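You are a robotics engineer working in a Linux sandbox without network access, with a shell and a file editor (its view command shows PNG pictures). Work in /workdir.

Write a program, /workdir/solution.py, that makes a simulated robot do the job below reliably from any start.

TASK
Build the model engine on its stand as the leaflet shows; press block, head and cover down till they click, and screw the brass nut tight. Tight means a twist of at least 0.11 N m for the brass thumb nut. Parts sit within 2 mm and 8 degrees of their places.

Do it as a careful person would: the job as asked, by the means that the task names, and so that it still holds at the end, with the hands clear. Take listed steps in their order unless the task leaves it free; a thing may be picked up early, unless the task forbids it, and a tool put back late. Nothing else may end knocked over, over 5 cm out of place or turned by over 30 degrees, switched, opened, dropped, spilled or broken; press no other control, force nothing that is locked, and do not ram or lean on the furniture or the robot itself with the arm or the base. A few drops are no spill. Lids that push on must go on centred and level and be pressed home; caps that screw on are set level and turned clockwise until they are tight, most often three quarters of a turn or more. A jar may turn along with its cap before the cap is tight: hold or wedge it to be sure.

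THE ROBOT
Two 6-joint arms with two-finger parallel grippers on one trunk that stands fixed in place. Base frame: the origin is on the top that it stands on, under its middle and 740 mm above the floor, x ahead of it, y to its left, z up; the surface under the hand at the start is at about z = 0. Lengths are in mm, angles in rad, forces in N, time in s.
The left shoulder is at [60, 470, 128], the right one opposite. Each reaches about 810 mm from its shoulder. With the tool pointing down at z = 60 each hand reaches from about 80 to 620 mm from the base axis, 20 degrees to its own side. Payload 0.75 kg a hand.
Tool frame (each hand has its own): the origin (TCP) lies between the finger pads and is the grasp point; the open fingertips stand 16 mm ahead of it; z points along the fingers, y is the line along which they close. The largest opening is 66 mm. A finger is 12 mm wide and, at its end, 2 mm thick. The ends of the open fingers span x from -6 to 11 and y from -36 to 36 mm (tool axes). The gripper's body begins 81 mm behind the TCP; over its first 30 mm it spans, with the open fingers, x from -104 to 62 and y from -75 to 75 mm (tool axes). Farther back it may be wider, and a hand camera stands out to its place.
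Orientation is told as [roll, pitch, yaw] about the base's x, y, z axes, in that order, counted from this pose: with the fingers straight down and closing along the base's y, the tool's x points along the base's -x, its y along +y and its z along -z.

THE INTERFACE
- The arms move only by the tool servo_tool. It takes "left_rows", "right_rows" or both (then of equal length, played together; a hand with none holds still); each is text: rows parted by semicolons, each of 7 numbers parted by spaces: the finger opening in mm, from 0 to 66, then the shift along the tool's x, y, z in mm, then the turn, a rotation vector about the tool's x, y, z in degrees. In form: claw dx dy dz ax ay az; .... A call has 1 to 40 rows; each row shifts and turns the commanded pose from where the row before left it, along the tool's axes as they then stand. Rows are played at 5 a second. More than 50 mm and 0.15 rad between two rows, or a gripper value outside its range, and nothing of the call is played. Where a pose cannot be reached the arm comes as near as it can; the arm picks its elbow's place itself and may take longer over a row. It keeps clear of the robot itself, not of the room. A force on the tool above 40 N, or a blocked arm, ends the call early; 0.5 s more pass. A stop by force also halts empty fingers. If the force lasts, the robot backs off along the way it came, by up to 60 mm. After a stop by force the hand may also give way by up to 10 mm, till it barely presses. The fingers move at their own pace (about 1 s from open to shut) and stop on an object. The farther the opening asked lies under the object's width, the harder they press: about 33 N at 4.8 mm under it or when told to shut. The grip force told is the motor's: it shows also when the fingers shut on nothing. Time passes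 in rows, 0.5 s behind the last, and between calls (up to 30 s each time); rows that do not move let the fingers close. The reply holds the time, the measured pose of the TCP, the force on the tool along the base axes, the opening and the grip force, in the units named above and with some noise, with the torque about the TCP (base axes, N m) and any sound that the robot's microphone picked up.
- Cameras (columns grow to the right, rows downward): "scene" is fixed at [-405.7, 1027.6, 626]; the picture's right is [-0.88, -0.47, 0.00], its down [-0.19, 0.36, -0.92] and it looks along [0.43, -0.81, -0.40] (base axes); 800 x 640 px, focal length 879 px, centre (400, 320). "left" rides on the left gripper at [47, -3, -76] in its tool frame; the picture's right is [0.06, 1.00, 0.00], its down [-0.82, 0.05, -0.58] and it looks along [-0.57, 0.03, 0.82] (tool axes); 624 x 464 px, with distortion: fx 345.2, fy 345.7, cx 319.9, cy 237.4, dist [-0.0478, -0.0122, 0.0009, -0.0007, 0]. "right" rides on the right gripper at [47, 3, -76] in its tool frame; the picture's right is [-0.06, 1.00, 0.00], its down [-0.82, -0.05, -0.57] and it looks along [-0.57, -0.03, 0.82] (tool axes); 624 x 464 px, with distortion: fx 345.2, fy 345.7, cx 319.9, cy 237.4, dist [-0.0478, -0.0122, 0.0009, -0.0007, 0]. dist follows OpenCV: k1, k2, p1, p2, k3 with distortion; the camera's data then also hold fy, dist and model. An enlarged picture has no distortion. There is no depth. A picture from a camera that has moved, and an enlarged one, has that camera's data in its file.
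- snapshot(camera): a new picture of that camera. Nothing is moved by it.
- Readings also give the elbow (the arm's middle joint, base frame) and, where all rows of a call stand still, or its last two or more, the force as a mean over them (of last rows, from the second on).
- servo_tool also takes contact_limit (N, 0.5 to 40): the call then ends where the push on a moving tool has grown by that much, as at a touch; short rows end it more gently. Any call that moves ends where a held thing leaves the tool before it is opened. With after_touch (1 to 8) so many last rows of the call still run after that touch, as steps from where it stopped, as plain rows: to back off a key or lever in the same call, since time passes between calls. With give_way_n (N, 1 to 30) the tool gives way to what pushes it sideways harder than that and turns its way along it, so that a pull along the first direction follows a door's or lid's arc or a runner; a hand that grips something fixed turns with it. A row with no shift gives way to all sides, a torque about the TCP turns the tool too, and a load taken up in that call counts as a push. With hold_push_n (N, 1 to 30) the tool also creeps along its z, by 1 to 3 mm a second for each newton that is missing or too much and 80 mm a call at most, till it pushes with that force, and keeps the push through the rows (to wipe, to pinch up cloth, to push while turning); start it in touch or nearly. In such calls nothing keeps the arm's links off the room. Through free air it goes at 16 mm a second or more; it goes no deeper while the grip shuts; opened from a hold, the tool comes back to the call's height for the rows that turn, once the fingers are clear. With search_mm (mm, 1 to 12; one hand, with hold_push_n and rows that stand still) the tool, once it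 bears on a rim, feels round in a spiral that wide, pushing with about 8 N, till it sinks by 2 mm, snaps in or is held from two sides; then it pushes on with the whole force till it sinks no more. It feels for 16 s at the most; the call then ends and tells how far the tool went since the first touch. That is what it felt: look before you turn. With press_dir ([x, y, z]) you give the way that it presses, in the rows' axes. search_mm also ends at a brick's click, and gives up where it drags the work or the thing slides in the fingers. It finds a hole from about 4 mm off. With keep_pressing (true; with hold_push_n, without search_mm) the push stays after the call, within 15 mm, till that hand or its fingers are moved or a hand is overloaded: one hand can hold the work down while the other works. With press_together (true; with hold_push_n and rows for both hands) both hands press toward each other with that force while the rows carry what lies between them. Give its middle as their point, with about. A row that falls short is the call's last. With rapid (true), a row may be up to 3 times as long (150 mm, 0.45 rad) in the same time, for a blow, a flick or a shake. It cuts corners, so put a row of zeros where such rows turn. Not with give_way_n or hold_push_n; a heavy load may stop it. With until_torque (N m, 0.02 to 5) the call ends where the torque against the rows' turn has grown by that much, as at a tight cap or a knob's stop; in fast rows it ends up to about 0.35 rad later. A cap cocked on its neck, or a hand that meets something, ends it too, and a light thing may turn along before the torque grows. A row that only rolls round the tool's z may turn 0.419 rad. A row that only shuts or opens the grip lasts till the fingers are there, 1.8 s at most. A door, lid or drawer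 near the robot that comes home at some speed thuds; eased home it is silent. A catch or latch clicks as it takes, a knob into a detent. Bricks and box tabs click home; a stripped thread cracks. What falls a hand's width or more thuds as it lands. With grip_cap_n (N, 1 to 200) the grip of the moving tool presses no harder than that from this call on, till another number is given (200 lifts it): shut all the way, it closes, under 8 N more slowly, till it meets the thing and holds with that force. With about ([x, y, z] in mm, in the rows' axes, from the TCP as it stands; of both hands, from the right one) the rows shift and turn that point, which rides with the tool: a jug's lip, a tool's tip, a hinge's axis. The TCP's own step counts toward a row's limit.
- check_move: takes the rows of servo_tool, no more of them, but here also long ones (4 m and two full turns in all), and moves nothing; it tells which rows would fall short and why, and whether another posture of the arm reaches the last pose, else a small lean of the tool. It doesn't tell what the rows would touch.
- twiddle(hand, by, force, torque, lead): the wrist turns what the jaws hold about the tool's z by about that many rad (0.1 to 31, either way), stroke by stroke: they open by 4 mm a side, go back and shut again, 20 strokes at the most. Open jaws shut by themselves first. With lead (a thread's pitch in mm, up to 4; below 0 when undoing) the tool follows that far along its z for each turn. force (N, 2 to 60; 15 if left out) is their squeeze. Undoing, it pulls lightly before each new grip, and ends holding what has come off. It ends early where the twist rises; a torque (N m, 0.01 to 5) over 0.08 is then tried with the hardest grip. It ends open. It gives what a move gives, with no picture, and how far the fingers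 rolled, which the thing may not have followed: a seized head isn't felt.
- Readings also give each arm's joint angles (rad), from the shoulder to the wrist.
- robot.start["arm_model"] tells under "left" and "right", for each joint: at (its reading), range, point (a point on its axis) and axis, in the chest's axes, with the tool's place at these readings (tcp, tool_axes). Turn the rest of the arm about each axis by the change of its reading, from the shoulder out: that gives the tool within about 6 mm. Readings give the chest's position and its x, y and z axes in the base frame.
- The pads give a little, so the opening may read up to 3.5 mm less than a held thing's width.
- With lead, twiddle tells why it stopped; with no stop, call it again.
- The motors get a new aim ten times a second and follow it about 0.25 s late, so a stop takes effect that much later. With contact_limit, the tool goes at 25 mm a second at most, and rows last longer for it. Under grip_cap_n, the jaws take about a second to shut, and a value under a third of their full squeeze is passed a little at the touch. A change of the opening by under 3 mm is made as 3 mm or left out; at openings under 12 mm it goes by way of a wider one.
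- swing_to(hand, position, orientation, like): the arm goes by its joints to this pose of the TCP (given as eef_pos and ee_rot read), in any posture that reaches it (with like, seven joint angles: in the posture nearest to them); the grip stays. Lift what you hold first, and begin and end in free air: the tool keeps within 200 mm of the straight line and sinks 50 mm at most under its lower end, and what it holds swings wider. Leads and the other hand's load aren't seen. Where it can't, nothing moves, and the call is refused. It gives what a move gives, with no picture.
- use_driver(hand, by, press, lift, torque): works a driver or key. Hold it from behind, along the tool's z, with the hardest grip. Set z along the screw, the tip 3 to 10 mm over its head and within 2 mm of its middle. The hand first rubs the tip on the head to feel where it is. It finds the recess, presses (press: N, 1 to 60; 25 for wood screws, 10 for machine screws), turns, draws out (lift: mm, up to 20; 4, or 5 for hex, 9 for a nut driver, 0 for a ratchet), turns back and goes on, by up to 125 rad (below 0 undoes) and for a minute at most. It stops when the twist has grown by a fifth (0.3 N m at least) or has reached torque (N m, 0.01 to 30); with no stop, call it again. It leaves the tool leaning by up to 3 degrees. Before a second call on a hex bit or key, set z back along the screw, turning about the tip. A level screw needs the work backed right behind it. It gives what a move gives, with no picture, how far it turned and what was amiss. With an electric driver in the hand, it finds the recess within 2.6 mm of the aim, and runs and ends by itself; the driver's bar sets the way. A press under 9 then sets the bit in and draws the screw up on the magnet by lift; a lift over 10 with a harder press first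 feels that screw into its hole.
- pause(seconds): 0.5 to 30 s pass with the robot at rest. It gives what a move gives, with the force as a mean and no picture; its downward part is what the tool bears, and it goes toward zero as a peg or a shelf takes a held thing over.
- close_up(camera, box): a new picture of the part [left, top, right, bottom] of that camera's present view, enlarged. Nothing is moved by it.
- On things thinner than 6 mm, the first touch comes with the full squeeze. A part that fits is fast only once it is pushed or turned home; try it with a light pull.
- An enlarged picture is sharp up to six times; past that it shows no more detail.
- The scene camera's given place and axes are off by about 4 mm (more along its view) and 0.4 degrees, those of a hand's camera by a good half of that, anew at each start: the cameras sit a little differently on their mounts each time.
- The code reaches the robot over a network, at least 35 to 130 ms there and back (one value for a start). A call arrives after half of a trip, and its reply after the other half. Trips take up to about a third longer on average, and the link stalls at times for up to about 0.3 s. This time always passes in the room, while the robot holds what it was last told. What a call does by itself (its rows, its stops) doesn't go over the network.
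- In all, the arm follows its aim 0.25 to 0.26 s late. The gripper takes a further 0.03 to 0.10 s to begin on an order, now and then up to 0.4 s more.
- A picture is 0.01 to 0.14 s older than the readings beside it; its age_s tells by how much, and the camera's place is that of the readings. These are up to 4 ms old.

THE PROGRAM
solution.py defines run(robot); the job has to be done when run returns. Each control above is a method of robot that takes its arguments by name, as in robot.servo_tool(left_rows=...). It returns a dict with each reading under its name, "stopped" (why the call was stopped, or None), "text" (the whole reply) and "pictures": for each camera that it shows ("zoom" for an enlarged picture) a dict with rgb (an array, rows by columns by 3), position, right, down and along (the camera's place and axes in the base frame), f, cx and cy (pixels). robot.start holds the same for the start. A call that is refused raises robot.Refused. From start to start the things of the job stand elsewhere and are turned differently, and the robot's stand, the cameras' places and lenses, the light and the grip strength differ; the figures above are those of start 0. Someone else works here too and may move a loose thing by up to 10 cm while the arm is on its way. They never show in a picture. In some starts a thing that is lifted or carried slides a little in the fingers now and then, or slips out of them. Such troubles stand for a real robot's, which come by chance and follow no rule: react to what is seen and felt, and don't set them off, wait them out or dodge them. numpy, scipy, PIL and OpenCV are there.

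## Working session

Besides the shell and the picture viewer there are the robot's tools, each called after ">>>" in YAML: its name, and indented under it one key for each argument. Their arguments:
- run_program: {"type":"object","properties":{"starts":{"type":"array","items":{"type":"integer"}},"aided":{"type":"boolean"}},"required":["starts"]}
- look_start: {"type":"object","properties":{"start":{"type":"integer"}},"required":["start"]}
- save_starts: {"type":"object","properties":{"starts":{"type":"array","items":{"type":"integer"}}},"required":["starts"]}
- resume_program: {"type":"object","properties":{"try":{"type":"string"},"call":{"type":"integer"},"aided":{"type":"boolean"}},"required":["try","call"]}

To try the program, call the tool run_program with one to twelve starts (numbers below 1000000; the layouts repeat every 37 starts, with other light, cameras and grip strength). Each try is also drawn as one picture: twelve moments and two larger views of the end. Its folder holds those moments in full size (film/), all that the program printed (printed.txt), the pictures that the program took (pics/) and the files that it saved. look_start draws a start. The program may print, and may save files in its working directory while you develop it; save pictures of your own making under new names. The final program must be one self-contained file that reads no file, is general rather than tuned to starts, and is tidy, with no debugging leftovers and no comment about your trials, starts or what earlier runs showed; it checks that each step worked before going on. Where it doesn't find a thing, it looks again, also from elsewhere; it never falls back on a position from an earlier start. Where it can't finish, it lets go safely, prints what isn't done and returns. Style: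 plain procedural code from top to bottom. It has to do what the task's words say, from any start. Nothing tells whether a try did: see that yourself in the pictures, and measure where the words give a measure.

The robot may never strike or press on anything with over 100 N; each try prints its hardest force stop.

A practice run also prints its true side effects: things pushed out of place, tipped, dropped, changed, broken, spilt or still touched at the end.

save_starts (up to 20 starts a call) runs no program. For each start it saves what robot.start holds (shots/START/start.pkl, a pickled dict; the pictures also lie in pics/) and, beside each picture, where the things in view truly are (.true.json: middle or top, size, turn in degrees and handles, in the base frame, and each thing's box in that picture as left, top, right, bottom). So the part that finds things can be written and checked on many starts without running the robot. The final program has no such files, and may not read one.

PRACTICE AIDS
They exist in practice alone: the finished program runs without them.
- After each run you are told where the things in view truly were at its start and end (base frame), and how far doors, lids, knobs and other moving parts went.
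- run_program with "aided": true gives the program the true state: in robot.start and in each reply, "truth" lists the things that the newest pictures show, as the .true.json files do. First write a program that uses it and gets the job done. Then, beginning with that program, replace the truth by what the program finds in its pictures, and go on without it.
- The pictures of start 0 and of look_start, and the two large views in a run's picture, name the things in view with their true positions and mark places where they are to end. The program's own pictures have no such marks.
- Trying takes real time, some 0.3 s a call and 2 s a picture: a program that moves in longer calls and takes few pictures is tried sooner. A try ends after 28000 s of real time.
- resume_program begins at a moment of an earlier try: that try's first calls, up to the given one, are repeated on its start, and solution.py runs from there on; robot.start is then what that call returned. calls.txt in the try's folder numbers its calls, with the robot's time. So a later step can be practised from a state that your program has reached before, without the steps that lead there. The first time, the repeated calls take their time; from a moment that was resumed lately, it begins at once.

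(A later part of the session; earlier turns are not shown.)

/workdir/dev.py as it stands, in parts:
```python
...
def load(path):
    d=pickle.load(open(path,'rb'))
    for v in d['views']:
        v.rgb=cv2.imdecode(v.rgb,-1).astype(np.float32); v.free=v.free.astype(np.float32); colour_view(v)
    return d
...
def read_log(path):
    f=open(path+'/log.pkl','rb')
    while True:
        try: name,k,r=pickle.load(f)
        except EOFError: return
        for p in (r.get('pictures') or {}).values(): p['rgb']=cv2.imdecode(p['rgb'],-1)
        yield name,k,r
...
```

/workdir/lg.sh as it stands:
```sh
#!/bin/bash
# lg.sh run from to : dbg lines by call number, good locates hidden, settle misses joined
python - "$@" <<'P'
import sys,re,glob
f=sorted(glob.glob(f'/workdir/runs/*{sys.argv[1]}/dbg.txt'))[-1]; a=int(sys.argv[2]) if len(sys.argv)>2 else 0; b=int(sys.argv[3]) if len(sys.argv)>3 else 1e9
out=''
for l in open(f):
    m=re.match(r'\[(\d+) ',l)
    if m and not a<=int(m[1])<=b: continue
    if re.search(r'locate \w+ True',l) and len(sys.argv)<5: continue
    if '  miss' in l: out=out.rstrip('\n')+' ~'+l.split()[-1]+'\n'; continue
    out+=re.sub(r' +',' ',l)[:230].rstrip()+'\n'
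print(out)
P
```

```bash
cd /workdir && ./lg.sh $(ls runs | tail -1) 927 | cut -c1-220 | head -70
```

```text
[927 1312] === STEP nut
[933 1319] examine nut [ 0.78 0.47 60.25 1. ] [72.62 35.25 6.76] [-0.11 0.17 0.14]
[933 1319] PLAN nut 3.9 right 26 [-0.17 -0.1 -0.98] True
[936 1327] refit nut 1 0.81 41 [ 0.02 -0.14 -0.14 -2.58 3.5 0.1 ] ~1.24 ~1.35 ~1.16 ~1.28 ~1.68 ~1.38 ~1.29 ~1.19
[945 1338] take [0.6 1.01 0.28 2.94 3.24 0.52]
[947 1342] width 25.2 7.1
[948 1344] put 0.7604243743419268
[954 1350] refit nut 2 0.52 50 [-0.18 -0.18 -0.89 -3.01 -8.42 -0.36]
[959 1353] refit nut 2 0.59 55 [ -0.22 0.05 0.87 -11.01 10.08 0.14] ~2.32 ~1.81 ~0.57 ~0.51
[963 1359] down 1.0 [ 0.19 -0.3 2.2 -1.12 -3.77 4.26] 5.3
[964 1360] down -2.0 [-0. -0.05 -3.67 -1.73 -6.76 1.32] 4.2
[975 1376] engine 0.71 867 [-0.69 0.18 -2.43]
[975 1376] refit nut 2 0.65 83 [ -0.32 0.23 -2.97 -0.2 12.9 -1942.72]
[975 1376] inspect [-0.17 0.11 4.35] tilt 0.011
[975 1376] === STEP tighten
[975 1376] SCREW left 4.243806472704329 [ 0.1 0.06 -0.99] [-1.1 0.54 0.83 -0.01 1.61 -0.01]
[975 1376] touch right 1.740793480770045 [-0.59 -0.25 -0.76] ~3.98 ~1.09 ~0.20 ~2.04 ~2.50 ~1.02
[995 1418] stroke 4 [-1.2 1.7 -0.4] [-0.3 0. 0.5] w 25.4 [ 0.5 0.4 -0.8] [ -0.3 -13.8 180.5] q 2.10 [(306, 4, 189, -133)] [169, 87, -169, -26] 32.8
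[1002 1436] stroke 4 [-0.8 1.1 0.4] [ 1.2 0.4 -0.1] w 25.4 [ 0.2 0.4 -2.2] [ 0.2 -13.4 180.5] q 2.10 [(306, 4, 189, 107)] [169, 87, -169, -26] 32.2
[1008 1453] stroke 4 [ 0.2 -0. -0.2] w 25.4 [ 1.4 -0.2 0.1] [ 0.6 -13.2 180.5] q 2.09 [(307, 3, 189, -13)] [169, 87, -169, -26] 33.1
[1015 1471] stroke 4 [-0.2 0.7 2.6] [0.2 0.6 2.1] w 25.2 [ 1.3 -0.3 -1.3] [ 0.9 -12.9 180.5] q 2.09 [(307, 3, 188, -134)] [169, 87, -169, -25] 34.7
[1021 1489] stroke 4 [0.2 0.7 4.2] [ 0.5 0.3 -0.3] w 25.2 [ 0.6 0.1 -3.7] [ 1.5 -12.6 180.5] q 2.09 [(307, 3, 188, 107)] [169, 87, -169, -25] 33.9
[1026 1504] stroke 4 [ 0.8 0.6 -0.5] w 25.2 [ 1.2 -0.2 -2.7] [ 1.9 -12.4 180.5] q 2.09 [(307, 2, 188, -13)] [169, 87, -169, -25] 34.9
[1031 1519] stroke 4 [0.6 0.4 1.1] w 25.2 [ 0.8 -0.3 -2.2] [ 2.1 -12.1 180.5] q 2.09 [(308, 2, 188, -133)] [169, 87, -169, -25] 35.0
[1037 1538] stroke 4 [0.1 1.2 3.1] [-0.7 0.1 -0.2] w 25.2 [ 1.5 -0.5 -2.9] [ 2.3 -12. 180.5] q 2.09 [(308, 2, 187, 107)] [169, 87, -169, -25] 35.8
[1043 1556] stroke 4 [0.4 0.8 1.9] [ 0.3 0.4 -0.6] w 25.2 [ 1.8 -0.3 -6.1] [ 2.7 -11.8 180.5] q 2.09 [(308, 2, 187, -13)] [169, 87, -169, -25] 34.6
[1051 1576] stroke 4 [0.2 1.1 2.1] [ 0.7 -0.9 4.1] [0.3 0.6 2.2] [ 0. 0.4 -1.2] w 25.2 [ 2.1 -0.4 -8.9] [ 2.9 -11.5 180.5] q 2.10 [(309, 1, 187, -134)] [169, 87, -169, -25] 34.6
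[1056 1593] stroke 4 [-0.1 -0.6 2.1] w 25.2 [ 1.9 -0.4 -8.9] [ 3.3 -11. 180.5] q 2.09 [(309, 1, 186, 107)] [169, 87, -169, -25] 34.4
[1062 1607] stroke 4 [-0.7 1.5 3.5] [0.8 0.3 1.6] w 25.2 [ 1.6 -0.6 -8.6] [ 3.4 -10.7 180.5] q 2.09 [(309, 1, 186, -13)] [169, 87, -169, -25] 35.5
[1068 1624] stroke 4 [-0.4 1.3 4.4] [-0.8 0.7 0.6] w 25.2 [ 1.2 -0. -8.3] [ 3.8 -10.5 180.5] q 2.09 [(309, 1, 186, -132)] [169, 87, -169, -25] 34.4
[1077 1642] stroke 4 [ 0.1 2.8 -6.8] [-0.9 -0. 9.3] [ 0.7 0. -7.1] [-0.2 -1.2 8.8] [0.5 0.5 1.3] w 25.2 [ 1. -0. -8.1] [ 4. -10.2 180.5] q 2.09 [(310, 1, 186, 107)] [170, 87, -169, -25] 35.1
[1085 1658] SETBACK the fingers have missed the nut
[1093 1669] SCREW left 4.304229414292869 [ 0.1 0.06 -0.99] [-1.1 0.54 0.83 -0.01 1.61 -0.01]
[1093 1669] touch right 1.7398056275477867 [-0.59 -0.25 -0.76]
[1096 1674] locate right False 0.62 263 False [-1.53 -0.81 0. -1.24 1.54 -1.3 ] 9.1 6 ~2.84 ~0.80 ~10.03 ~7.27 ~4.98 ~2.21 ~1.99
[1117 1718] stroke 4 [ 0.2 0.5 -2.4] [1. 0.9 0.6] [ 0.2 -0.3 0.3] w 25.2 [-2.9 7.2 -0.5] [ 2.6 -13.8 180.5] q 2.10 [(311, -1, 185, -27)] [170, 87, -169, -25] 31.6
[1123 1737] stroke 4 [ 1.2 -0.2 1. ] [-0.8 0. 0.8] w 25.4 [-0.3 1.9 0.3] [ 4.7 -10.9 180.5] q 2.09 [(311, -2, 185, -133)] [170, 87, -169, -25] 32.2
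[1129 1754] stroke 4 [ 0.4 -0.6 -0.4] w 25.2 [-0.2 0.9 -0.5] [ 5.7 -10. 180.5] q 2.09 [(311, -2, 185, 106)] [170, 87, -169, -25] 31.9
[1136 1772] stroke 4 [0.5 0. 2.7] [ 0.9 0.4 -3.1] [-0.3 -0.4 -0.6] w 25.9 [0.3 0.5 0.2] [ 6.1 -9.6 180.5] q 2.10 crash, pop, thud [(311, -2, 185, 6)] [89, 97, 128, -60] 32.4
[1142 1783] stroke 4 [0.8 1.1 3.4] [0.2 0.7 1.8] w 25.4 [ 0.2 -0.2 0.9] [ 6.3 -9.3 180.5] q 0.22 : the torque g [(311, -2, 185, 6)] [89, 101, 135, -60] 3.8
[1150 1806] stroke 200 [-0.2 -0.2 0.6] w 24.7 [-0.8 -0.3 1. ] [ 6.6 -9.4 180.5] q 0.66 [(311, -4, 185, 5)] [89, 101, 135, -60] 27.7
[1160 1821] stroke 4 [-0.4 -2. -0.5] [ 0.3 -1.3 3.3] [ 1.1 -0.8 -0.4] [ 0.9 -1.2 -1.4] [-0.9 0. 4.6] [-0.4 0.2 -1.7] w 25.4 [ 0.2 -1.3 -2. ] [ 7.3 -9.5 180.5] q 0.23 : the torque g [(312, -4, 185, 5)] [89, 101, 135, -60]
[1169 1835] stroke 200 [-0.1 -0.2 1.5] w 24.2 [-0.1 -0.1 1.6] [ 8. -9.9 180.5] q 0.05 : the torque g [(312, -5, 185, 5)] [89, 101, 135, -60] 3.1
[1185 1859] locate left False 0.42 632 False [-1.84 -0.5 -0.33 0.9 -2.42 0.43] 3.0 6
[1186 1859] engine 0.19 123 [-3.02 1.11 9.63]
[1186 1859] engine 0.24 173 [10.18 7.35 65.99]
[1186 1859] refit nut 2 0.20 25 [ 0.32 0.41 -0.26 56.26 -92.55 -0.27]
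[1186 1859] inspect [ 0.32 0.41 -0.26] tilt 0.108
[1186 1859] === STEP boot
[1188 1862] locate left False 0.42 518 False [-3.67 1.26 -0.42 -5.52 -3.59 -1.62] 6.2 6
[1191 1866] locate left False 0.46 731 False [-1.46 -1.17 1.04 -1.22 4.92 0.07] 3.6 6
[1192 1866] engine 0.00 0 [-0.69 0.18 -2.43]
[1192 1866] engine 0.00 0 [-0.69 0.18 -2.43]
[1192 1866] refit boot 2 0.19 20 [ -0.04 -0.24 9.78 -21.36 -18.43 -0.28]
[1192 1866] inspect [-0.04 -0.24 9.78] tilt 0.028
[1192 1866] SETBACK the boot is not home
[1194 1876] locate left False 0.46 716 False [-2.11 -0.99 0.48 -1.39 1.76 -1.26] 3.5 6
[1198 1880] examine boot [ 0.27 0.23 27.52 0.97] [-42.1 -55.2 191.87] [ 0.63 16.76 3.7 ]
[1198 1880] SETBACK the boot is not where it was
[1200 1884] locate left False 0.43 647 False [-1.03 -1.14 0.23 -0.17 0.33 -2.44] 2.7 6
[1211 1899] stock boot [ 51.58 -155.92 2.41] [0.48 0.76 0.65]
[1217 1918] locate left False 0.42 485 False [-0.74 1.29 0.95 -4.59 0.5 -1.41] 3.2 6
[1218 1918] engine 0.33 275 [0.63 4.53 8.82]
[1218 1918] engine 0.31 247 [-22.25 4.39 5.18]
[1218 1918] examine boot [ 0.15 0.52 10.33 0.46] [-10.43 -78.23 219.33] [ 4.26 -6.45 40.95]
[1218 1918] SETBACK the boot is not where it was
[1218 1918] === STEP withdraw
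[1219 1923] END cpu 38
```

View /workdir/runs/034_start10/film.png

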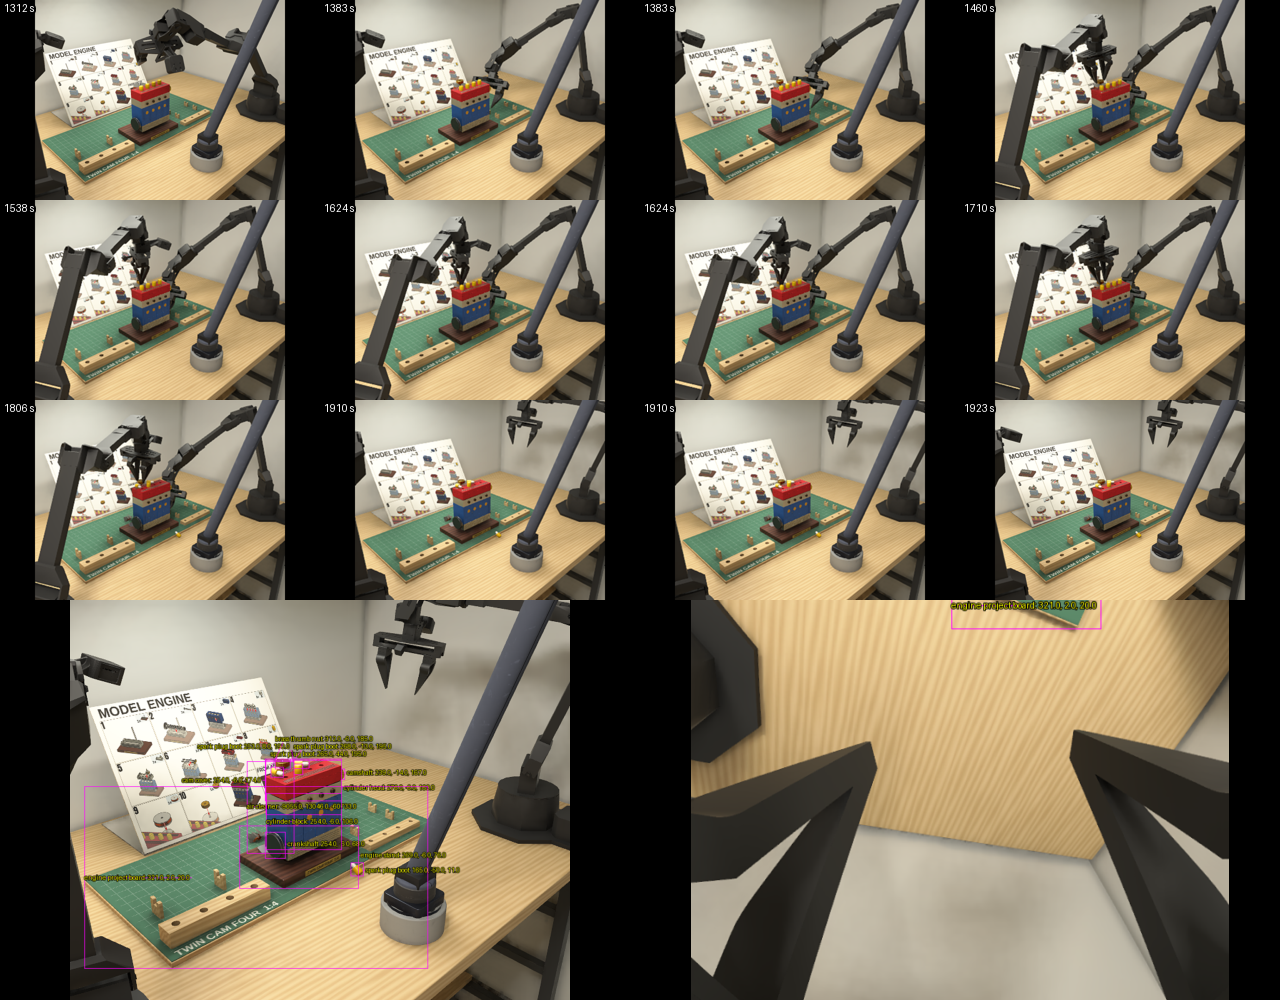

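```bash
cd /workdir && cat bt.py; cat > nt.py <<'E'
import sys
exec(open('/workdir/dev.py').read())
run,a,b=sys.argv[1],int(sys.argv[2]),int(sys.argv[3]); n0=int(sys.argv[4]) if len(sys.argv)>4 else 927
for n,(name,k,r) in enumerate(read_log('runs/'+run),n0):
    if a<=n<=b and name=='servo_tool':
        h='left' if 'left_rows' in k else 'right'; rows=k[h+'_rows'].split(';')
        T={t['name']:t for t in r.get('truth',[])}
        f=lambda nm:[(*t['centre'],t['yaw'],t['size'][2]) for t in T.values() if nm in t['name']]
        print(n,'%.1f'%r['t'],h[0],len(rows),rows[0].split()[0][:4],{x:y for x,y in k.items() if 'rows' not in x},r[h+'_width'],r[h+'_grip_force'],r[h+'_ft_force'],r[h+'_torque'],r.get('heard') or '',(r['stopped'] or '')[28:42],f('nut'),f('cleaner'))
E
python nt.py 034_start10 1124 1170 | cut -c1-230
```

```text
import pickle,sys
def go(run,n0,count):
    f=open(f'runs/{run}/log.pkl','rb'); n=n0-1; last=None; c=0; prev=None
    while c<count:
        try: name,k,r=pickle.load(f)
        except EOFError: break
        n+=1
        t=r.get('truth')
        if t is None: continue
        b=[(*[int(x) for x in q['centre']],q['tilt']) for q in t if 'boot' in q['name']]
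        line=(n,name,round(r.get('t',0),1),b,r.get('heard','') or '', r.get('left_width'),r.get('right_width'),[(q['name'][:5],*[int(x) for x in q['centre']],q['tilt'],int(q['yaw'])) for q in t if 'nut' in q['name'] or 'cover' in q['name']])
        if last and len(b)==len(last) and max(abs(x-y) for p,q in zip(b,last) for x,y in zip(p,q))>2:
            if c==0: print(*prev)
            print(*line); c+=1
        last=b; prev=line
for run in sys.argv[1:]: print(run); go(run,927,4)
1124 1738.1 l 2 35.0 {} 35.5 0.1 [-5.1, 12.4, -6.0] [-0.2, -0.16, 0.01]   [(311.0, -2.0, 185.0, -133.0, 13.0)] [(311.0, -2.0, 171.0, 135.0, 14.0)]
1125 1739.1 l 2 35.0 {} 35.5 0.2 [-5.7, 10.6, -6.6] [-0.17, -0.18, 0.03]   [(311.0, -2.0, 185.0, -133.0, 13.0)] [(311.0, -2.0, 171.0, 135.0, 14.0)]
1126 1743.8 l 21 35.0 {} 35.5 0.1 [4.0, -9.0, 5.0] [0.22, 0.14, -0.05]   [(311.0, -2.0, 185.0, -133.0, 13.0)] [(311.0, -2.0, 171.0, 135.0, 14.0)]
1127 1745.4 l 2 0.00 {'grip_cap_n': 4} 25.2 6.1 [6.3, -13.1, 10.4] [0.31, 0.2, 0.03]   [(311.0, -2.0, 185.0, -135.0, 13.0)] [(311.0, -2.0, 171.0, 135.0, 14.0)]
1128 1746.3 l 2 0.00 {'grip_cap_n': 4} 25.2 5.6 [6.6, -13.4, 8.4] [0.25, 0.17, 0.0]   [(311.0, -2.0, 185.0, -135.0, 13.0)] [(311.0, -2.0, 171.0, 135.0, 14.0)]
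1129 1753.5 l 18 0.00 {'until_torque': 0.05} 25.2 6.3 [3.2, -7.1, 3.8] [0.19, 0.18, 0.04]   [(311.0, -2.0, 185.0, 106.0, 13.0)] [(311.0, -2.0, 171.0, 135.0, 14.0)]
1130 1754.7 l 2 35.0 {} 35.3 0.1 [4.6, -9.6, 4.5] [0.27, 0.11, 0.06]   [(311.0, -2.0, 185.0, 106.0, 13.0)] [(311.0, -2.0, 171.0, 135.0, 14.0)]
1131 1759.5 l 21 35.0 {} 35.3 0.0 [0.7, -0.9, 1.1] [0.16, 0.06, -0.02]   [(311.0, -2.0, 185.0, 106.0, 13.0)] [(311.0, -2.0, 171.0, 135.0, 14.0)]
1132 1760.7 l 3 35.0 {} 35.3 0.0 [7.1, -12.9, 5.8] [0.22, 0.18, 0.01]   [(311.0, -2.0, 185.0, 106.0, 13.0)] [(311.0, -3.0, 171.0, 135.0, 14.0)]
1133 1761.9 l 3 35.0 {} 35.3 0.1 [-5.7, 9.8, -6.4] [-0.24, -0.12, -0.01]   [(311.0, -2.0, 185.0, 106.0, 13.0)] [(311.0, -3.0, 171.0, 135.0, 14.0)]
1134 1764.1 l 2 0.00 {'grip_cap_n': 4} 25.2 3.6 [-2.9, 3.2, -0.1] [0.02, -0.04, 0.07]   [(311.0, -2.0, 185.0, 105.0, 13.0)] [(311.0, -3.0, 171.0, 135.0, 14.0)]
1135 1765.1 l 2 0.00 {'grip_cap_n': 4} 25.2 3.8 [-1.3, 3.7, 0.0] [-0.01, -0.1, 0.02]   [(311.0, -2.0, 185.0, 105.0, 13.0)] [(311.0, -3.0, 171.0, 135.0, 14.0)]
1136 1772.2 l 18 0.00 {'until_torque': 0.05} 25.9 2.7 [0.9, -3.8, 2.7] [0.18, 0.21, 0.02] crash, pop, thud  [(311.0, -2.0, 185.0, 6.0, 13.0)] [(-9055.0, 13046.0, -60733.0, 135.0, 14.0)]
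1137 1773.3 l 2 35.0 {} 34.8 0.2 [4.9, -10.0, 5.0] [0.23, 0.14, 0.03]   [(311.0, -2.0, 185.0, 6.0, 13.0)] [(-9055.0, 13046.0, -60733.0, 135.0, 14.0)]
1138 1778.1 l 21 35.0 {} 34.8 0.0 [3.2, -3.5, 0.8] [-0.27, 0.0, -0.07]   [(311.0, -2.0, 185.0, 6.0, 13.0)] [(-9055.0, 13046.0, -60733.0, 135.0, 14.0)]
1139 1779.3 l 3 35.0 {} 34.8 0.1 [5.0, -10.2, 5.3] [0.21, 0.06, 0.05]   [(311.0, -2.0, 185.0, 6.0, 13.0)] [(-9055.0, 13046.0, -60733.0, 135.0, 14.0)]
1140 1780.8 l 2 0.00 {'grip_cap_n': 4} 25.9 3.1 [-1.5, 3.5, 1.1] [-0.09, -0.13, 0.02]   [(311.0, -3.0, 185.0, 6.0, 13.0)] [(-9055.0, 13046.0, -60733.0, 135.0, 14.0)]
1141 1781.8 l 2 0.00 {'grip_cap_n': 4} 25.9 2.8 [-2.1, 2.8, 0.1] [-0.08, -0.11, 0.02]   [(311.0, -3.0, 185.0, 6.0, 13.0)] [(-9055.0, 13046.0, -60733.0, 135.0, 14.0)]
1142 1783.1 l 18 0.00 {'until_torque': 0.05} 25.4 4.1 [1.1, -1.0, 0.6] [-0.12, -0.09, -0.01]  : the torque g [(311.0, -2.0, 185.0, 6.0, 13.0)] [(-9055.0, 13046.0, -60733.0, 135.0, 14.0)]
1143 1785.9 r 11 12.0 {} 12.0 0.0 [-1.1, 6.8, 24.6] [0.4, 0.35, -0.39]   [(311.0, -3.0, 185.0, 6.0, 13.0)] [(-9055.0, 13046.0, -60733.0, 135.0, 14.0)]
1144 1787.0 l 2 35.0 {} 35.3 0.1 [5.2, -10.0, 5.6] [0.2, 0.12, -0.02]   [(311.0, -3.0, 185.0, 6.0, 13.0)] [(-9055.0, 13046.0, -60733.0, 135.0, 14.0)]
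1145 1789.0 l 7 35.0 {} 35.3 0.0 [4.7, -9.2, 5.0] [0.19, 0.21, -0.01]   [(311.0, -3.0, 185.0, 6.0, 13.0)] [(-9055.0, 13046.0, -60733.0, 135.0, 14.0)]
1146 1791.3 l 2 0.00 {'grip_cap_n': 4} 25.0 3.6 [-4.8, 8.9, -0.3] [-0.22, -0.2, 0.06]   [(311.0, -3.0, 185.0, 6.0, 13.0)] [(-9055.0, 13046.0, -60733.0, 135.0, 14.0)]
1147 1792.2 l 2 0.00 {'grip_cap_n': 4} 25.0 4.0 [-5.2, 8.3, -0.4] [-0.22, -0.23, 0.07]   [(311.0, -3.0, 185.0, 6.0, 13.0)] [(-9055.0, 13046.0, -60733.0, 135.0, 14.0)]
1148 1793.2 l 2 0.00 {'grip_cap_n': 200} 24.2 30.5 [0.3, -2.8, 1.3] [0.24, -0.05, 0.05]   [(311.0, -3.0, 185.0, 6.0, 13.0)] [(-9055.0, 13046.0, -60733.0, 135.0, 14.0)]
1149 1794.2 l 2 0.00 {'grip_cap_n': 200} 24.2 30.8 [2.5, -3.2, 1.4] [0.26, -0.07, 0.05]   [(311.0, -3.0, 185.0, 6.0, 13.0)] [(-9055.0, 13046.0, -60733.0, 135.0, 14.0)]
1150 1806.1 l 37 0.00 {'until_torque': 0.18} 24.7 32.0 [-6.3, 12.1, -12.8] [-0.36, -0.11, 0.36]   [(311.0, -4.0, 185.0, 5.0, 13.0)] [(-9055.0, 13046.0, -60733.0, 135.0, 14.0)]
1151 1807.3 l 2 35.0 {} 34.8 0.0 [-5.7, 10.4, -6.2] [-0.18, -0.2, -0.01]   [(311.0, -4.0, 185.0, 5.0, 13.0)] [(-9055.0, 13046.0, -60733.0, 135.0, 14.0)]
1152 1810.8 l 15 35.0 {} 34.8 0.0 [-2.1, 4.3, -4.1] [-0.24, 0.0, -0.02]   [(311.0, -4.0, 185.0, 5.0, 13.0)] [(-9055.0, 13046.0, -60733.0, 135.0, 14.0)]
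1153 1812.0 l 3 35.0 {} 34.8 0.1 [0.4, -2.0, 0.6] [0.2, 0.17, 0.01]   [(311.0, -4.0, 185.0, 5.0, 13.0)] [(-9055.0, 13046.0, -60733.0, 135.0, 14.0)]
1154 1813.2 l 3 35.0 {} 34.8 0.0 [5.9, -13.7, 6.2] [0.19, 0.18, 0.03]   [(311.0, -4.0, 185.0, 5.0, 13.0)] [(-9055.0, 13046.0, -60733.0, 135.0, 14.0)]
1155 1814.3 l 3 35.0 {} 34.8 0.1 [1.0, -2.2, -1.7] [-0.23, -0.05, 0.02]   [(311.0, -4.0, 185.0, 5.0, 13.0)] [(-9055.0, 13046.0, -60733.0, 135.0, 14.0)]
1156 1815.6 l 3 35.0 {} 34.8 0.0 [-5.3, 10.5, -6.6] [-0.19, -0.03, -0.09]   [(311.0, -4.0, 185.0, 5.0, 13.0)] [(-9055.0, 13046.0, -60733.0, 135.0, 14.0)]
1157 1816.8 l 3 35.0 {} 34.8 0.1 [5.0, -10.9, 3.8] [0.2, 0.07, 0.01]   [(311.0, -4.0, 185.0, 5.0, 13.0)] [(-9055.0, 13046.0, -60733.0, 135.0, 14.0)]
1158 1818.5 l 2 0.00 {'grip_cap_n': 4} 25.9 2.9 [5.0, -12.6, 3.4] [0.13, 0.06, -0.04]   [(311.0, -4.0, 185.0, 5.0, 13.0)] [(-9055.0, 13046.0, -60733.0, 135.0, 14.0)]
1159 1819.5 l 2 0.00 {'grip_cap_n': 4} 25.9 2.4 [6.2, -12.2, 3.9] [0.24, 0.1, 0.04]   [(311.0, -4.0, 185.0, 5.0, 13.0)] [(-9055.0, 13046.0, -60733.0, 135.0, 14.0)]
1160 1821.0 l 19 0.00 {'until_torque': 0.05} 25.4 4.3 [7.0, -14.2, 9.6] [0.26, 0.17, 0.01]  : the torque g [(312.0, -4.0, 185.0, 5.0, 13.0)] [(-9055.0, 13046.0, -60733.0, 135.0, 14.0)]
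1161 1823.5 r 10 12.0 {} 11.8 0.0 [2.3, 10.1, 23.4] [0.33, 0.53, -0.16]   [(311.0, -4.0, 185.0, 5.0, 13.0)] [(-9055.0, 13046.0, -60733.0, 135.0, 14.0)]
1162 1824.7 l 2 35.0 {} 35.5 0.2 [-5.5, 13.3, -6.4] [-0.21, -0.21, 0.0]   [(311.0, -4.0, 185.0, 5.0, 13.0)] [(-9055.0, 13046.0, -60733.0, 135.0, 14.0)]
1163 1825.7 l 2 35.0 {} 35.5 0.1 [-5.5, 11.3, -6.6] [-0.19, -0.19, 0.02]   [(311.0, -4.0, 185.0, 5.0, 13.0)] [(-9055.0, 13046.0, -60733.0, 135.0, 14.0)]
1164 1827.6 l 7 35.0 {} 35.5 0.1 [-6.0, 12.8, -6.3] [-0.24, -0.1, 0.01]   [(311.0, -5.0, 185.0, 5.0, 13.0)] [(-9055.0, 13046.0, -60733.0, 135.0, 14.0)]
1165 1829.2 l 2 0.00 {'grip_cap_n': 4} 25.0 4.7 [0.1, 0.4, 0.4] [0.2, 0.12, 0.01]   [(311.0, -5.0, 185.0, 5.0, 13.0)] [(-9055.0, 13046.0, -60733.0, 135.0, 14.0)]
1166 1830.1 l 2 0.00 {'grip_cap_n': 4} 25.0 4.5 [-0.8, 1.4, 1.0] [0.2, 0.15, -0.03]   [(311.0, -5.0, 185.0, 5.0, 13.0)] [(-9055.0, 13046.0, -60733.0, 135.0, 14.0)]
1167 1831.6 l 2 0.00 {'grip_cap_n': 200} 24.2 30.8 [2.4, -3.6, 3.4] [0.26, 0.17, 0.01]   [(312.0, -5.0, 185.0, 5.0, 13.0)] [(-9055.0, 13046.0, -60733.0, 135.0, 14.0)]
1168 1832.6 l 2 0.00 {'grip_cap_n': 200} 24.2 31.3 [2.6, -3.6, 3.6] [0.3, 0.12, 0.05]   [(312.0, -5.0, 185.0, 5.0, 13.0)] [(-9055.0, 13046.0, -60733.0, 135.0, 14.0)]
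1169 1834.7 l 37 0.00 {'until_torque': 0.18} 24.2 31.0 [6.9, -14.2, 10.3] [0.35, 0.16, 0.01]  : the torque g [(312.0, -5.0, 185.0, 5.0, 13.0)] [(-9055.0, 13046.0, -60733.0, 135.0, 14.0)]
1170 1837.3 r 10 12.0 {} 12.0 0.0 [-1.1, 6.1, 22.5] [0.35, 0.28, -0.32]   [(312.0, -5.0, 185.0, 5.0, 13.0)] [(-9055.0, 13046.0, -60733.0, 135.0, 14.0)]
```

```bash
cd /workdir && grep -n "crash" runs/033_start10/dbg.txt | cut -c1-250; grep -B3 "crash" runs/033_start10/dbg.txt | grep -v miss | cut -c1-250; grep stroke runs/033_start10/dbg.txt | cut -c1-150 | sed -n 10,22p
```

```text
130:[1163 1797] stroke 4 [-0.  -2.  -4.7] w 25.2 [ 0.  -0.5 -0.8] [  3.5 -12.9] q 2.09 crash  [(309, -2, 185, -56)] [170, 88, -169, -25]
[1163 1797] stroke 4 [-0.  -2.  -4.7] w 25.2 [ 0.  -0.5 -0.8] [  3.5 -12.9] q 2.09 crash  [(309, -2, 185, -56)] [170, 88, -169, -25]
[1063 1582] stroke 4 [-0.6  0.2  1.7] w 25.0 [-1.1  0.8  2.9] [  3.5 -12. ] q 2.09   [(308, 1, 187, -164)] [169, 87, -169, -25]
[1070 1600] stroke 4 [ 0.1  1.2 -1.5] w 25.0 [0.3 0.3 1.5] [  3.3 -11.9] q 2.08   [(308, 1, 187, 76)] [169, 87, -169, -25]
[1078 1616] stroke 4 [-0.8  0.6  1.4] w 8.6 [-2.1  0.1  7.6] [  3.5 -11.7] q 0.95  : the held thi [(308, 1, 186, 35)] [169, 87, -169, -25]
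[1115 1686] stroke 4 [1.3 0.  2.5] w 25.7 [ 0.5 -0.2 -0.4] [  1.1 -13.8] q 2.09   [(308, 0, 186, -83)] [169, 87, -169, -25]
[1124 1702] stroke 4 [ 1.2  0.7 -0.3] w 25.7 [2.1 0.8 0.7] [  1.4 -13.6] q 2.09   [(308, -1, 186, 158)] [169, 87, -169, -25]
[1132 1721] stroke 4 [ 1.2  1.  -1.2] w 25.7 [ 0.6 -0.4 -6.9] [  2.1 -13.5] q 2.09   [(308, -1, 186, 49)] [169, 87, -169, -25]
[1140 1740] stroke 4 [ 0.9 -1.3 -5.8] w 25.2 [ 0.7 -0.3 -3.5] [  2.6 -13.4] q 2.09   [(309, -2, 185, -59)] [169, 87, -169, -25]
[1147 1758] stroke 4 [ 0.3  0.8 -3.9] w 25.0 [ 0.2 -0.2 -0.9] [  3.1 -13.3] q 2.08   [(309, -2, 185, -179)] [169, 87, -169, -25]
[1155 1777] stroke 4 [-1.   0.2 -1. ] w 25.0 [ 0.5  0.  -3.5] [  3.3 -13.1] q 2.09   [(309, -2, 185, 61)] [170, 88, -169, -25]
[1163 1797] stroke 4 [-0.  -2.  -4.7] w 25.2 [ 0.  -0.5 -0.8] [  3.5 -12.9] q 2.09 crash  [(309, -2, 185, -56)] [170, 88, -169, -25]
[1169 1814] stroke 4 [-0.3  0.9  0.2] w 25.4 [-0.2 -0.6 -3.6] [  3.8 -12.8] q 2.09   [(309, -3, 184, -152)] [170, 88, -169, -25]
[1175 1831] stroke 4 [ 0.  -0.3 -1.9] w 25.9 [ 1.1  0.6 -4.8] [  4.  -12.6] q 2.09   [(309, -3, 184, -167)] [170, 88, -169, -25]
[1181 1847] stroke 4 [-0.5 -0.2 -0.9] w 25.4 [-1.  -1.6 -4.1] [  4.3 -12.6] q 2.09   [(310, -3, 184, -175)] [170, 88, -169, -25]
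```

```bash
cd /workdir && cat > ct.py <<'E'
import pickle,sys
for run in sys.argv[1:]:
    f=open(f'runs/{run}_start10/log.pkl','rb'); n=926; last=None; out=[]; tot=0; ly=None; hs=[]
    while True:
        try: name,k,r=pickle.load(f)
        except EOFError: break
        n+=1
        if r.get('heard'): hs.append((n,r['heard']))
        for t in r.get('truth') or []:
            if 'cleaner' in t['name']:
                c=(int(t['centre'][2]),t['tilt'],int(t['yaw']))
                if last is None or c[:2]!=last[:2] or abs(c[2]-last[2])>1: out.append((n,*c)); last=c
                full=t
    print(run,out[:30],hs,n)
print(full)
E
python ct.py 022 025 026 030 031 032 033 034; grep -h stroke runs/031_start10/dbg.txt | cut -c1-170 | tail -12;  grep -h stroke runs/032_start10/dbg.txt | cut -c1-170 | sed -n '1p;15,22p'; grep -h stroke runs/033_start10/dbg.txt | cut -c1-170 | head -1
```

```text
022 [(927, 171, 0, -89), (1072, 172, 0, -90), (1073, 171, 0, -90), (1082, 172, 0, -89), (1083, 171, 0, -89), (1091, 171, 0, -97), (1154, 172, 0, -97), (1155, 171, 0, -97), (1159, 172, 0, -97), (1160, 171, 0, -97)] [(1168, 'thud, thud')] 1169
025 [(927, 171, 0, -89)] [] 1232
026 [(927, 171, 0, -89), (965, 171, 0, -92), (1058, 172, 0, -92), (1060, 171, 0, -92)] [(966, 'thud, thud, thud')] 1091
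030 [(927, 171, 0, -89), (1063, 172, 0, -90), (1068, 171, 0, -90), (1095, 173, 1, -90), (1106, 172, 1, -90), (1107, 172, 0, -90), (1119, 173, 1, -91), (1120, 172, 1, -91), (1125, 172, 0, -91), (1135, 171, 0, -91), (1152, 172, 0, -91), (1156, 171, 0, -91)] [] 1160
031 [(927, 171, 0, -89), (1102, 172, 0, -90), (1103, 171, 0, -90), (1193, 172, 0, -90), (1195, 171, 0, -90), (1196, 172, 0, -90), (1197, 171, 0, -90), (1199, 172, 0, -90), (1200, 171, 0, -90), (1205, 172, 0, -90), (1207, 171, 0, -90)] [(1207, 'thud, thud')] 1236
032 [(927, 171, 0, -89), (1088, 171, 0, -92), (1113, 171, 1, -98), (1116, 172, 1, -99), (1117, 171, 0, -100), (1118, 171, 0, -102), (1120, 171, 0, -109), (1146, 172, 1, -109), (1147, 171, 0, -109)] [(1088, 'thud, thud'), (1089, 'thud')] 1158
033 [(927, 171, 0, -89), (1129, 171, 1, -89), (1130, 171, 0, -89), (1132, 171, 0, -92), (1133, 171, 0, -96), (1134, 171, 0, -38), (1152, 171, 0, -36), (1157, 171, 0, 18), (1158, 171, 0, 20), (1163, -60733, 0, 20)] [(1163, 'crash'), (1470, 'thud'), (1471, 'thud')] 1652
034 [(927, 171, 0, -89), (1056, 171, 0, -98), (1057, 171, 1, -101), (1058, 171, 0, -101), (1062, 171, 0, -104), (1068, 171, 0, -157), (1069, 171, 1, -160), (1070, 171, 0, -160), (1077, 171, 0, 134), (1078, 172, 3, 129), (1079, 171, 0, 129), (1094, 171, 0, 135), (1107, 172, 3, 139), (1108, 171, 0, 136), (1136, -60733, 0, 135)] [(1136, 'crash, pop, thud')] 1219
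{'name': 'air cleaner', 'centre': [-9055.0, 13046.0, -60733.0], 'size': [50.0, 48.0, 14.0], 'yaw': 135.0, 'tilt': 0, 'foot_top_z': [-60740.0, -60726.0]}
[1060 1589] stroke w 25.0 3.3 tw 0.04 [-1.2  1.1  2. ] q 1.085 [-11  14]   [(307, 6, 186, 163), (264, 6, 76, -90)]
[1066 1603] stroke w 25.0 3.2 tw 0.06 [-0.7  1.   0.3] q 1.082 [-13  18]   [(307, 6, 186, 44), (264, 6, 76, -90)]
[1072 1618] stroke w 25.0 2.8 tw 0.03 [-1.2  1.3  0.7] q 1.084 [-11  15]   [(307, 6, 186, -76), (264, 6, 76, -90)]
[1078 1635] stroke w 25.0 2.3 tw 0.06 [-0.4  1.  -1.2] q 1.084 [-12  16]   [(307, 5, 185, 164), (264, 6, 76, -90)]
[1084 1648] stroke w 25.2 2.4 tw 0.01 [-0.6  1.1  1.4] q 1.085 [-11  15]   [(307, 5, 185, 43), (264, 5, 76, -90)]
[1090 1664] stroke w 25.0 3.2 tw 0.04 [ 0.   0.6 -1.8] q 1.084 [-10  16]   [(307, 5, 185, -76), (264, 5, 76, -90)]
[1096 1674] stroke w 25.4 5.2 tw 0.04 [-0.1 -0.7  1.3] q -0.788 [0 0]  : the torque grew by t [(307, 5, 185, -84), (264, 5, 76, -90)]
[1119 1701] stroke w 25.7 3.3 tw 0.01 [-0.7 -1.  -0.1] q -0.735 [0 0]  : the torque grew by t [(307, 6, 185, -84), (264, 6, 76, -90)]
[1142 1728] stroke w 25.7 3.7 tw -0.03 [-0.3  0.5  0.8] q -0.759 [0 0]  : the torque grew by t [(307, 5, 185, -85), (264, 5, 76, -90)]
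[1166 1756] stroke w 25.7 3.1 tw -0.02 [-0.9 -0.9 -0.6] q -0.619 [0 0]  : the torque grew by t [(307, 5, 185, -88), (264, 5, 76, -90)]
[1189 1783] stroke w 25.2 3.4 tw 0.01 [ 0.1  0.2 -1.4] q -0.725 [0 0]  : the torque grew by t [(307, 5, 185, -92), (264, 5, 76, -90)]
[1212 1809] stroke w 25.2 2.4 tw -0.04 [-0.5 -1.7  0. ] q -1.021 [0 0]  : the torque grew by t [(308, 6, 185, -93), (265, 6, 76, -90)]
[1000 1423] stroke w 25.0 [ 1.5 -0.4 -0.8] q 1.29   [(306, 4, 189, -179), (263, 4, 76, -90)] [169, 87, -169, -26]
[1071 1623] stroke w 24.5 [-2.7  5.3  1.8] q 1.29   [(307, 4, 185, -13), (264, 3, 76, -89)] [170, 88, -168, -25]
[1077 1636] stroke w 25.2 [-1.7  4.9  3.7] q 1.29   [(308, 4, 185, -20), (265, 4, 76, -89)] [169, 87, -169, -25]
[1082 1645] stroke w 24.7 [ 0.7 -2.7 -2.2] q -1.01  : the torque g [(309, 4, 185, -22), (266, 4, 76, -90)] [169, 87, -169, -26]
[1088 1656] stroke w 0.0 [-0.1 -6.1  1. ] q -0.98 thud, thud ): the held th [(317, 4, 185, 16), (274, 7, 76, -93)] [-117, 87, 169, -34]
[1092 1671] stroke w 0.0 [ 1.5 -4.5  3.2] q -0.61   [(317, 4, 185, 27), (274, 7, 76, -93)] [-162, -155, -105, -34]
[1096 1684] stroke w 0.0 [ 1.5 -4.8  1.9] q -0.61   [(318, 5, 185, -21), (275, 7, 76, -93)] [-162, -155, -105, -34]
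[1100 1699] stroke w 0.0 [ 1.4 -4.7  1.6] q -0.62   [(318, 4, 185, -21), (275, 7, 76, -93)] [-162, -155, -105, -33]
[1104 1714] stroke w 0.0 [ 1.5 -5.2 -0.4] q -0.62   [(318, 4, 185, -19), (275, 7, 76, -93)] [-162, -155, -105, -33]
[999 1423] stroke 4 [ 0.9 -0.1 -1.2] w 25.4 [-0.4  0.8  0.5] [  0.1 -13.8] q 2.08   [(306, 4, 189, -162)] [169, 87, -169, -26]
```

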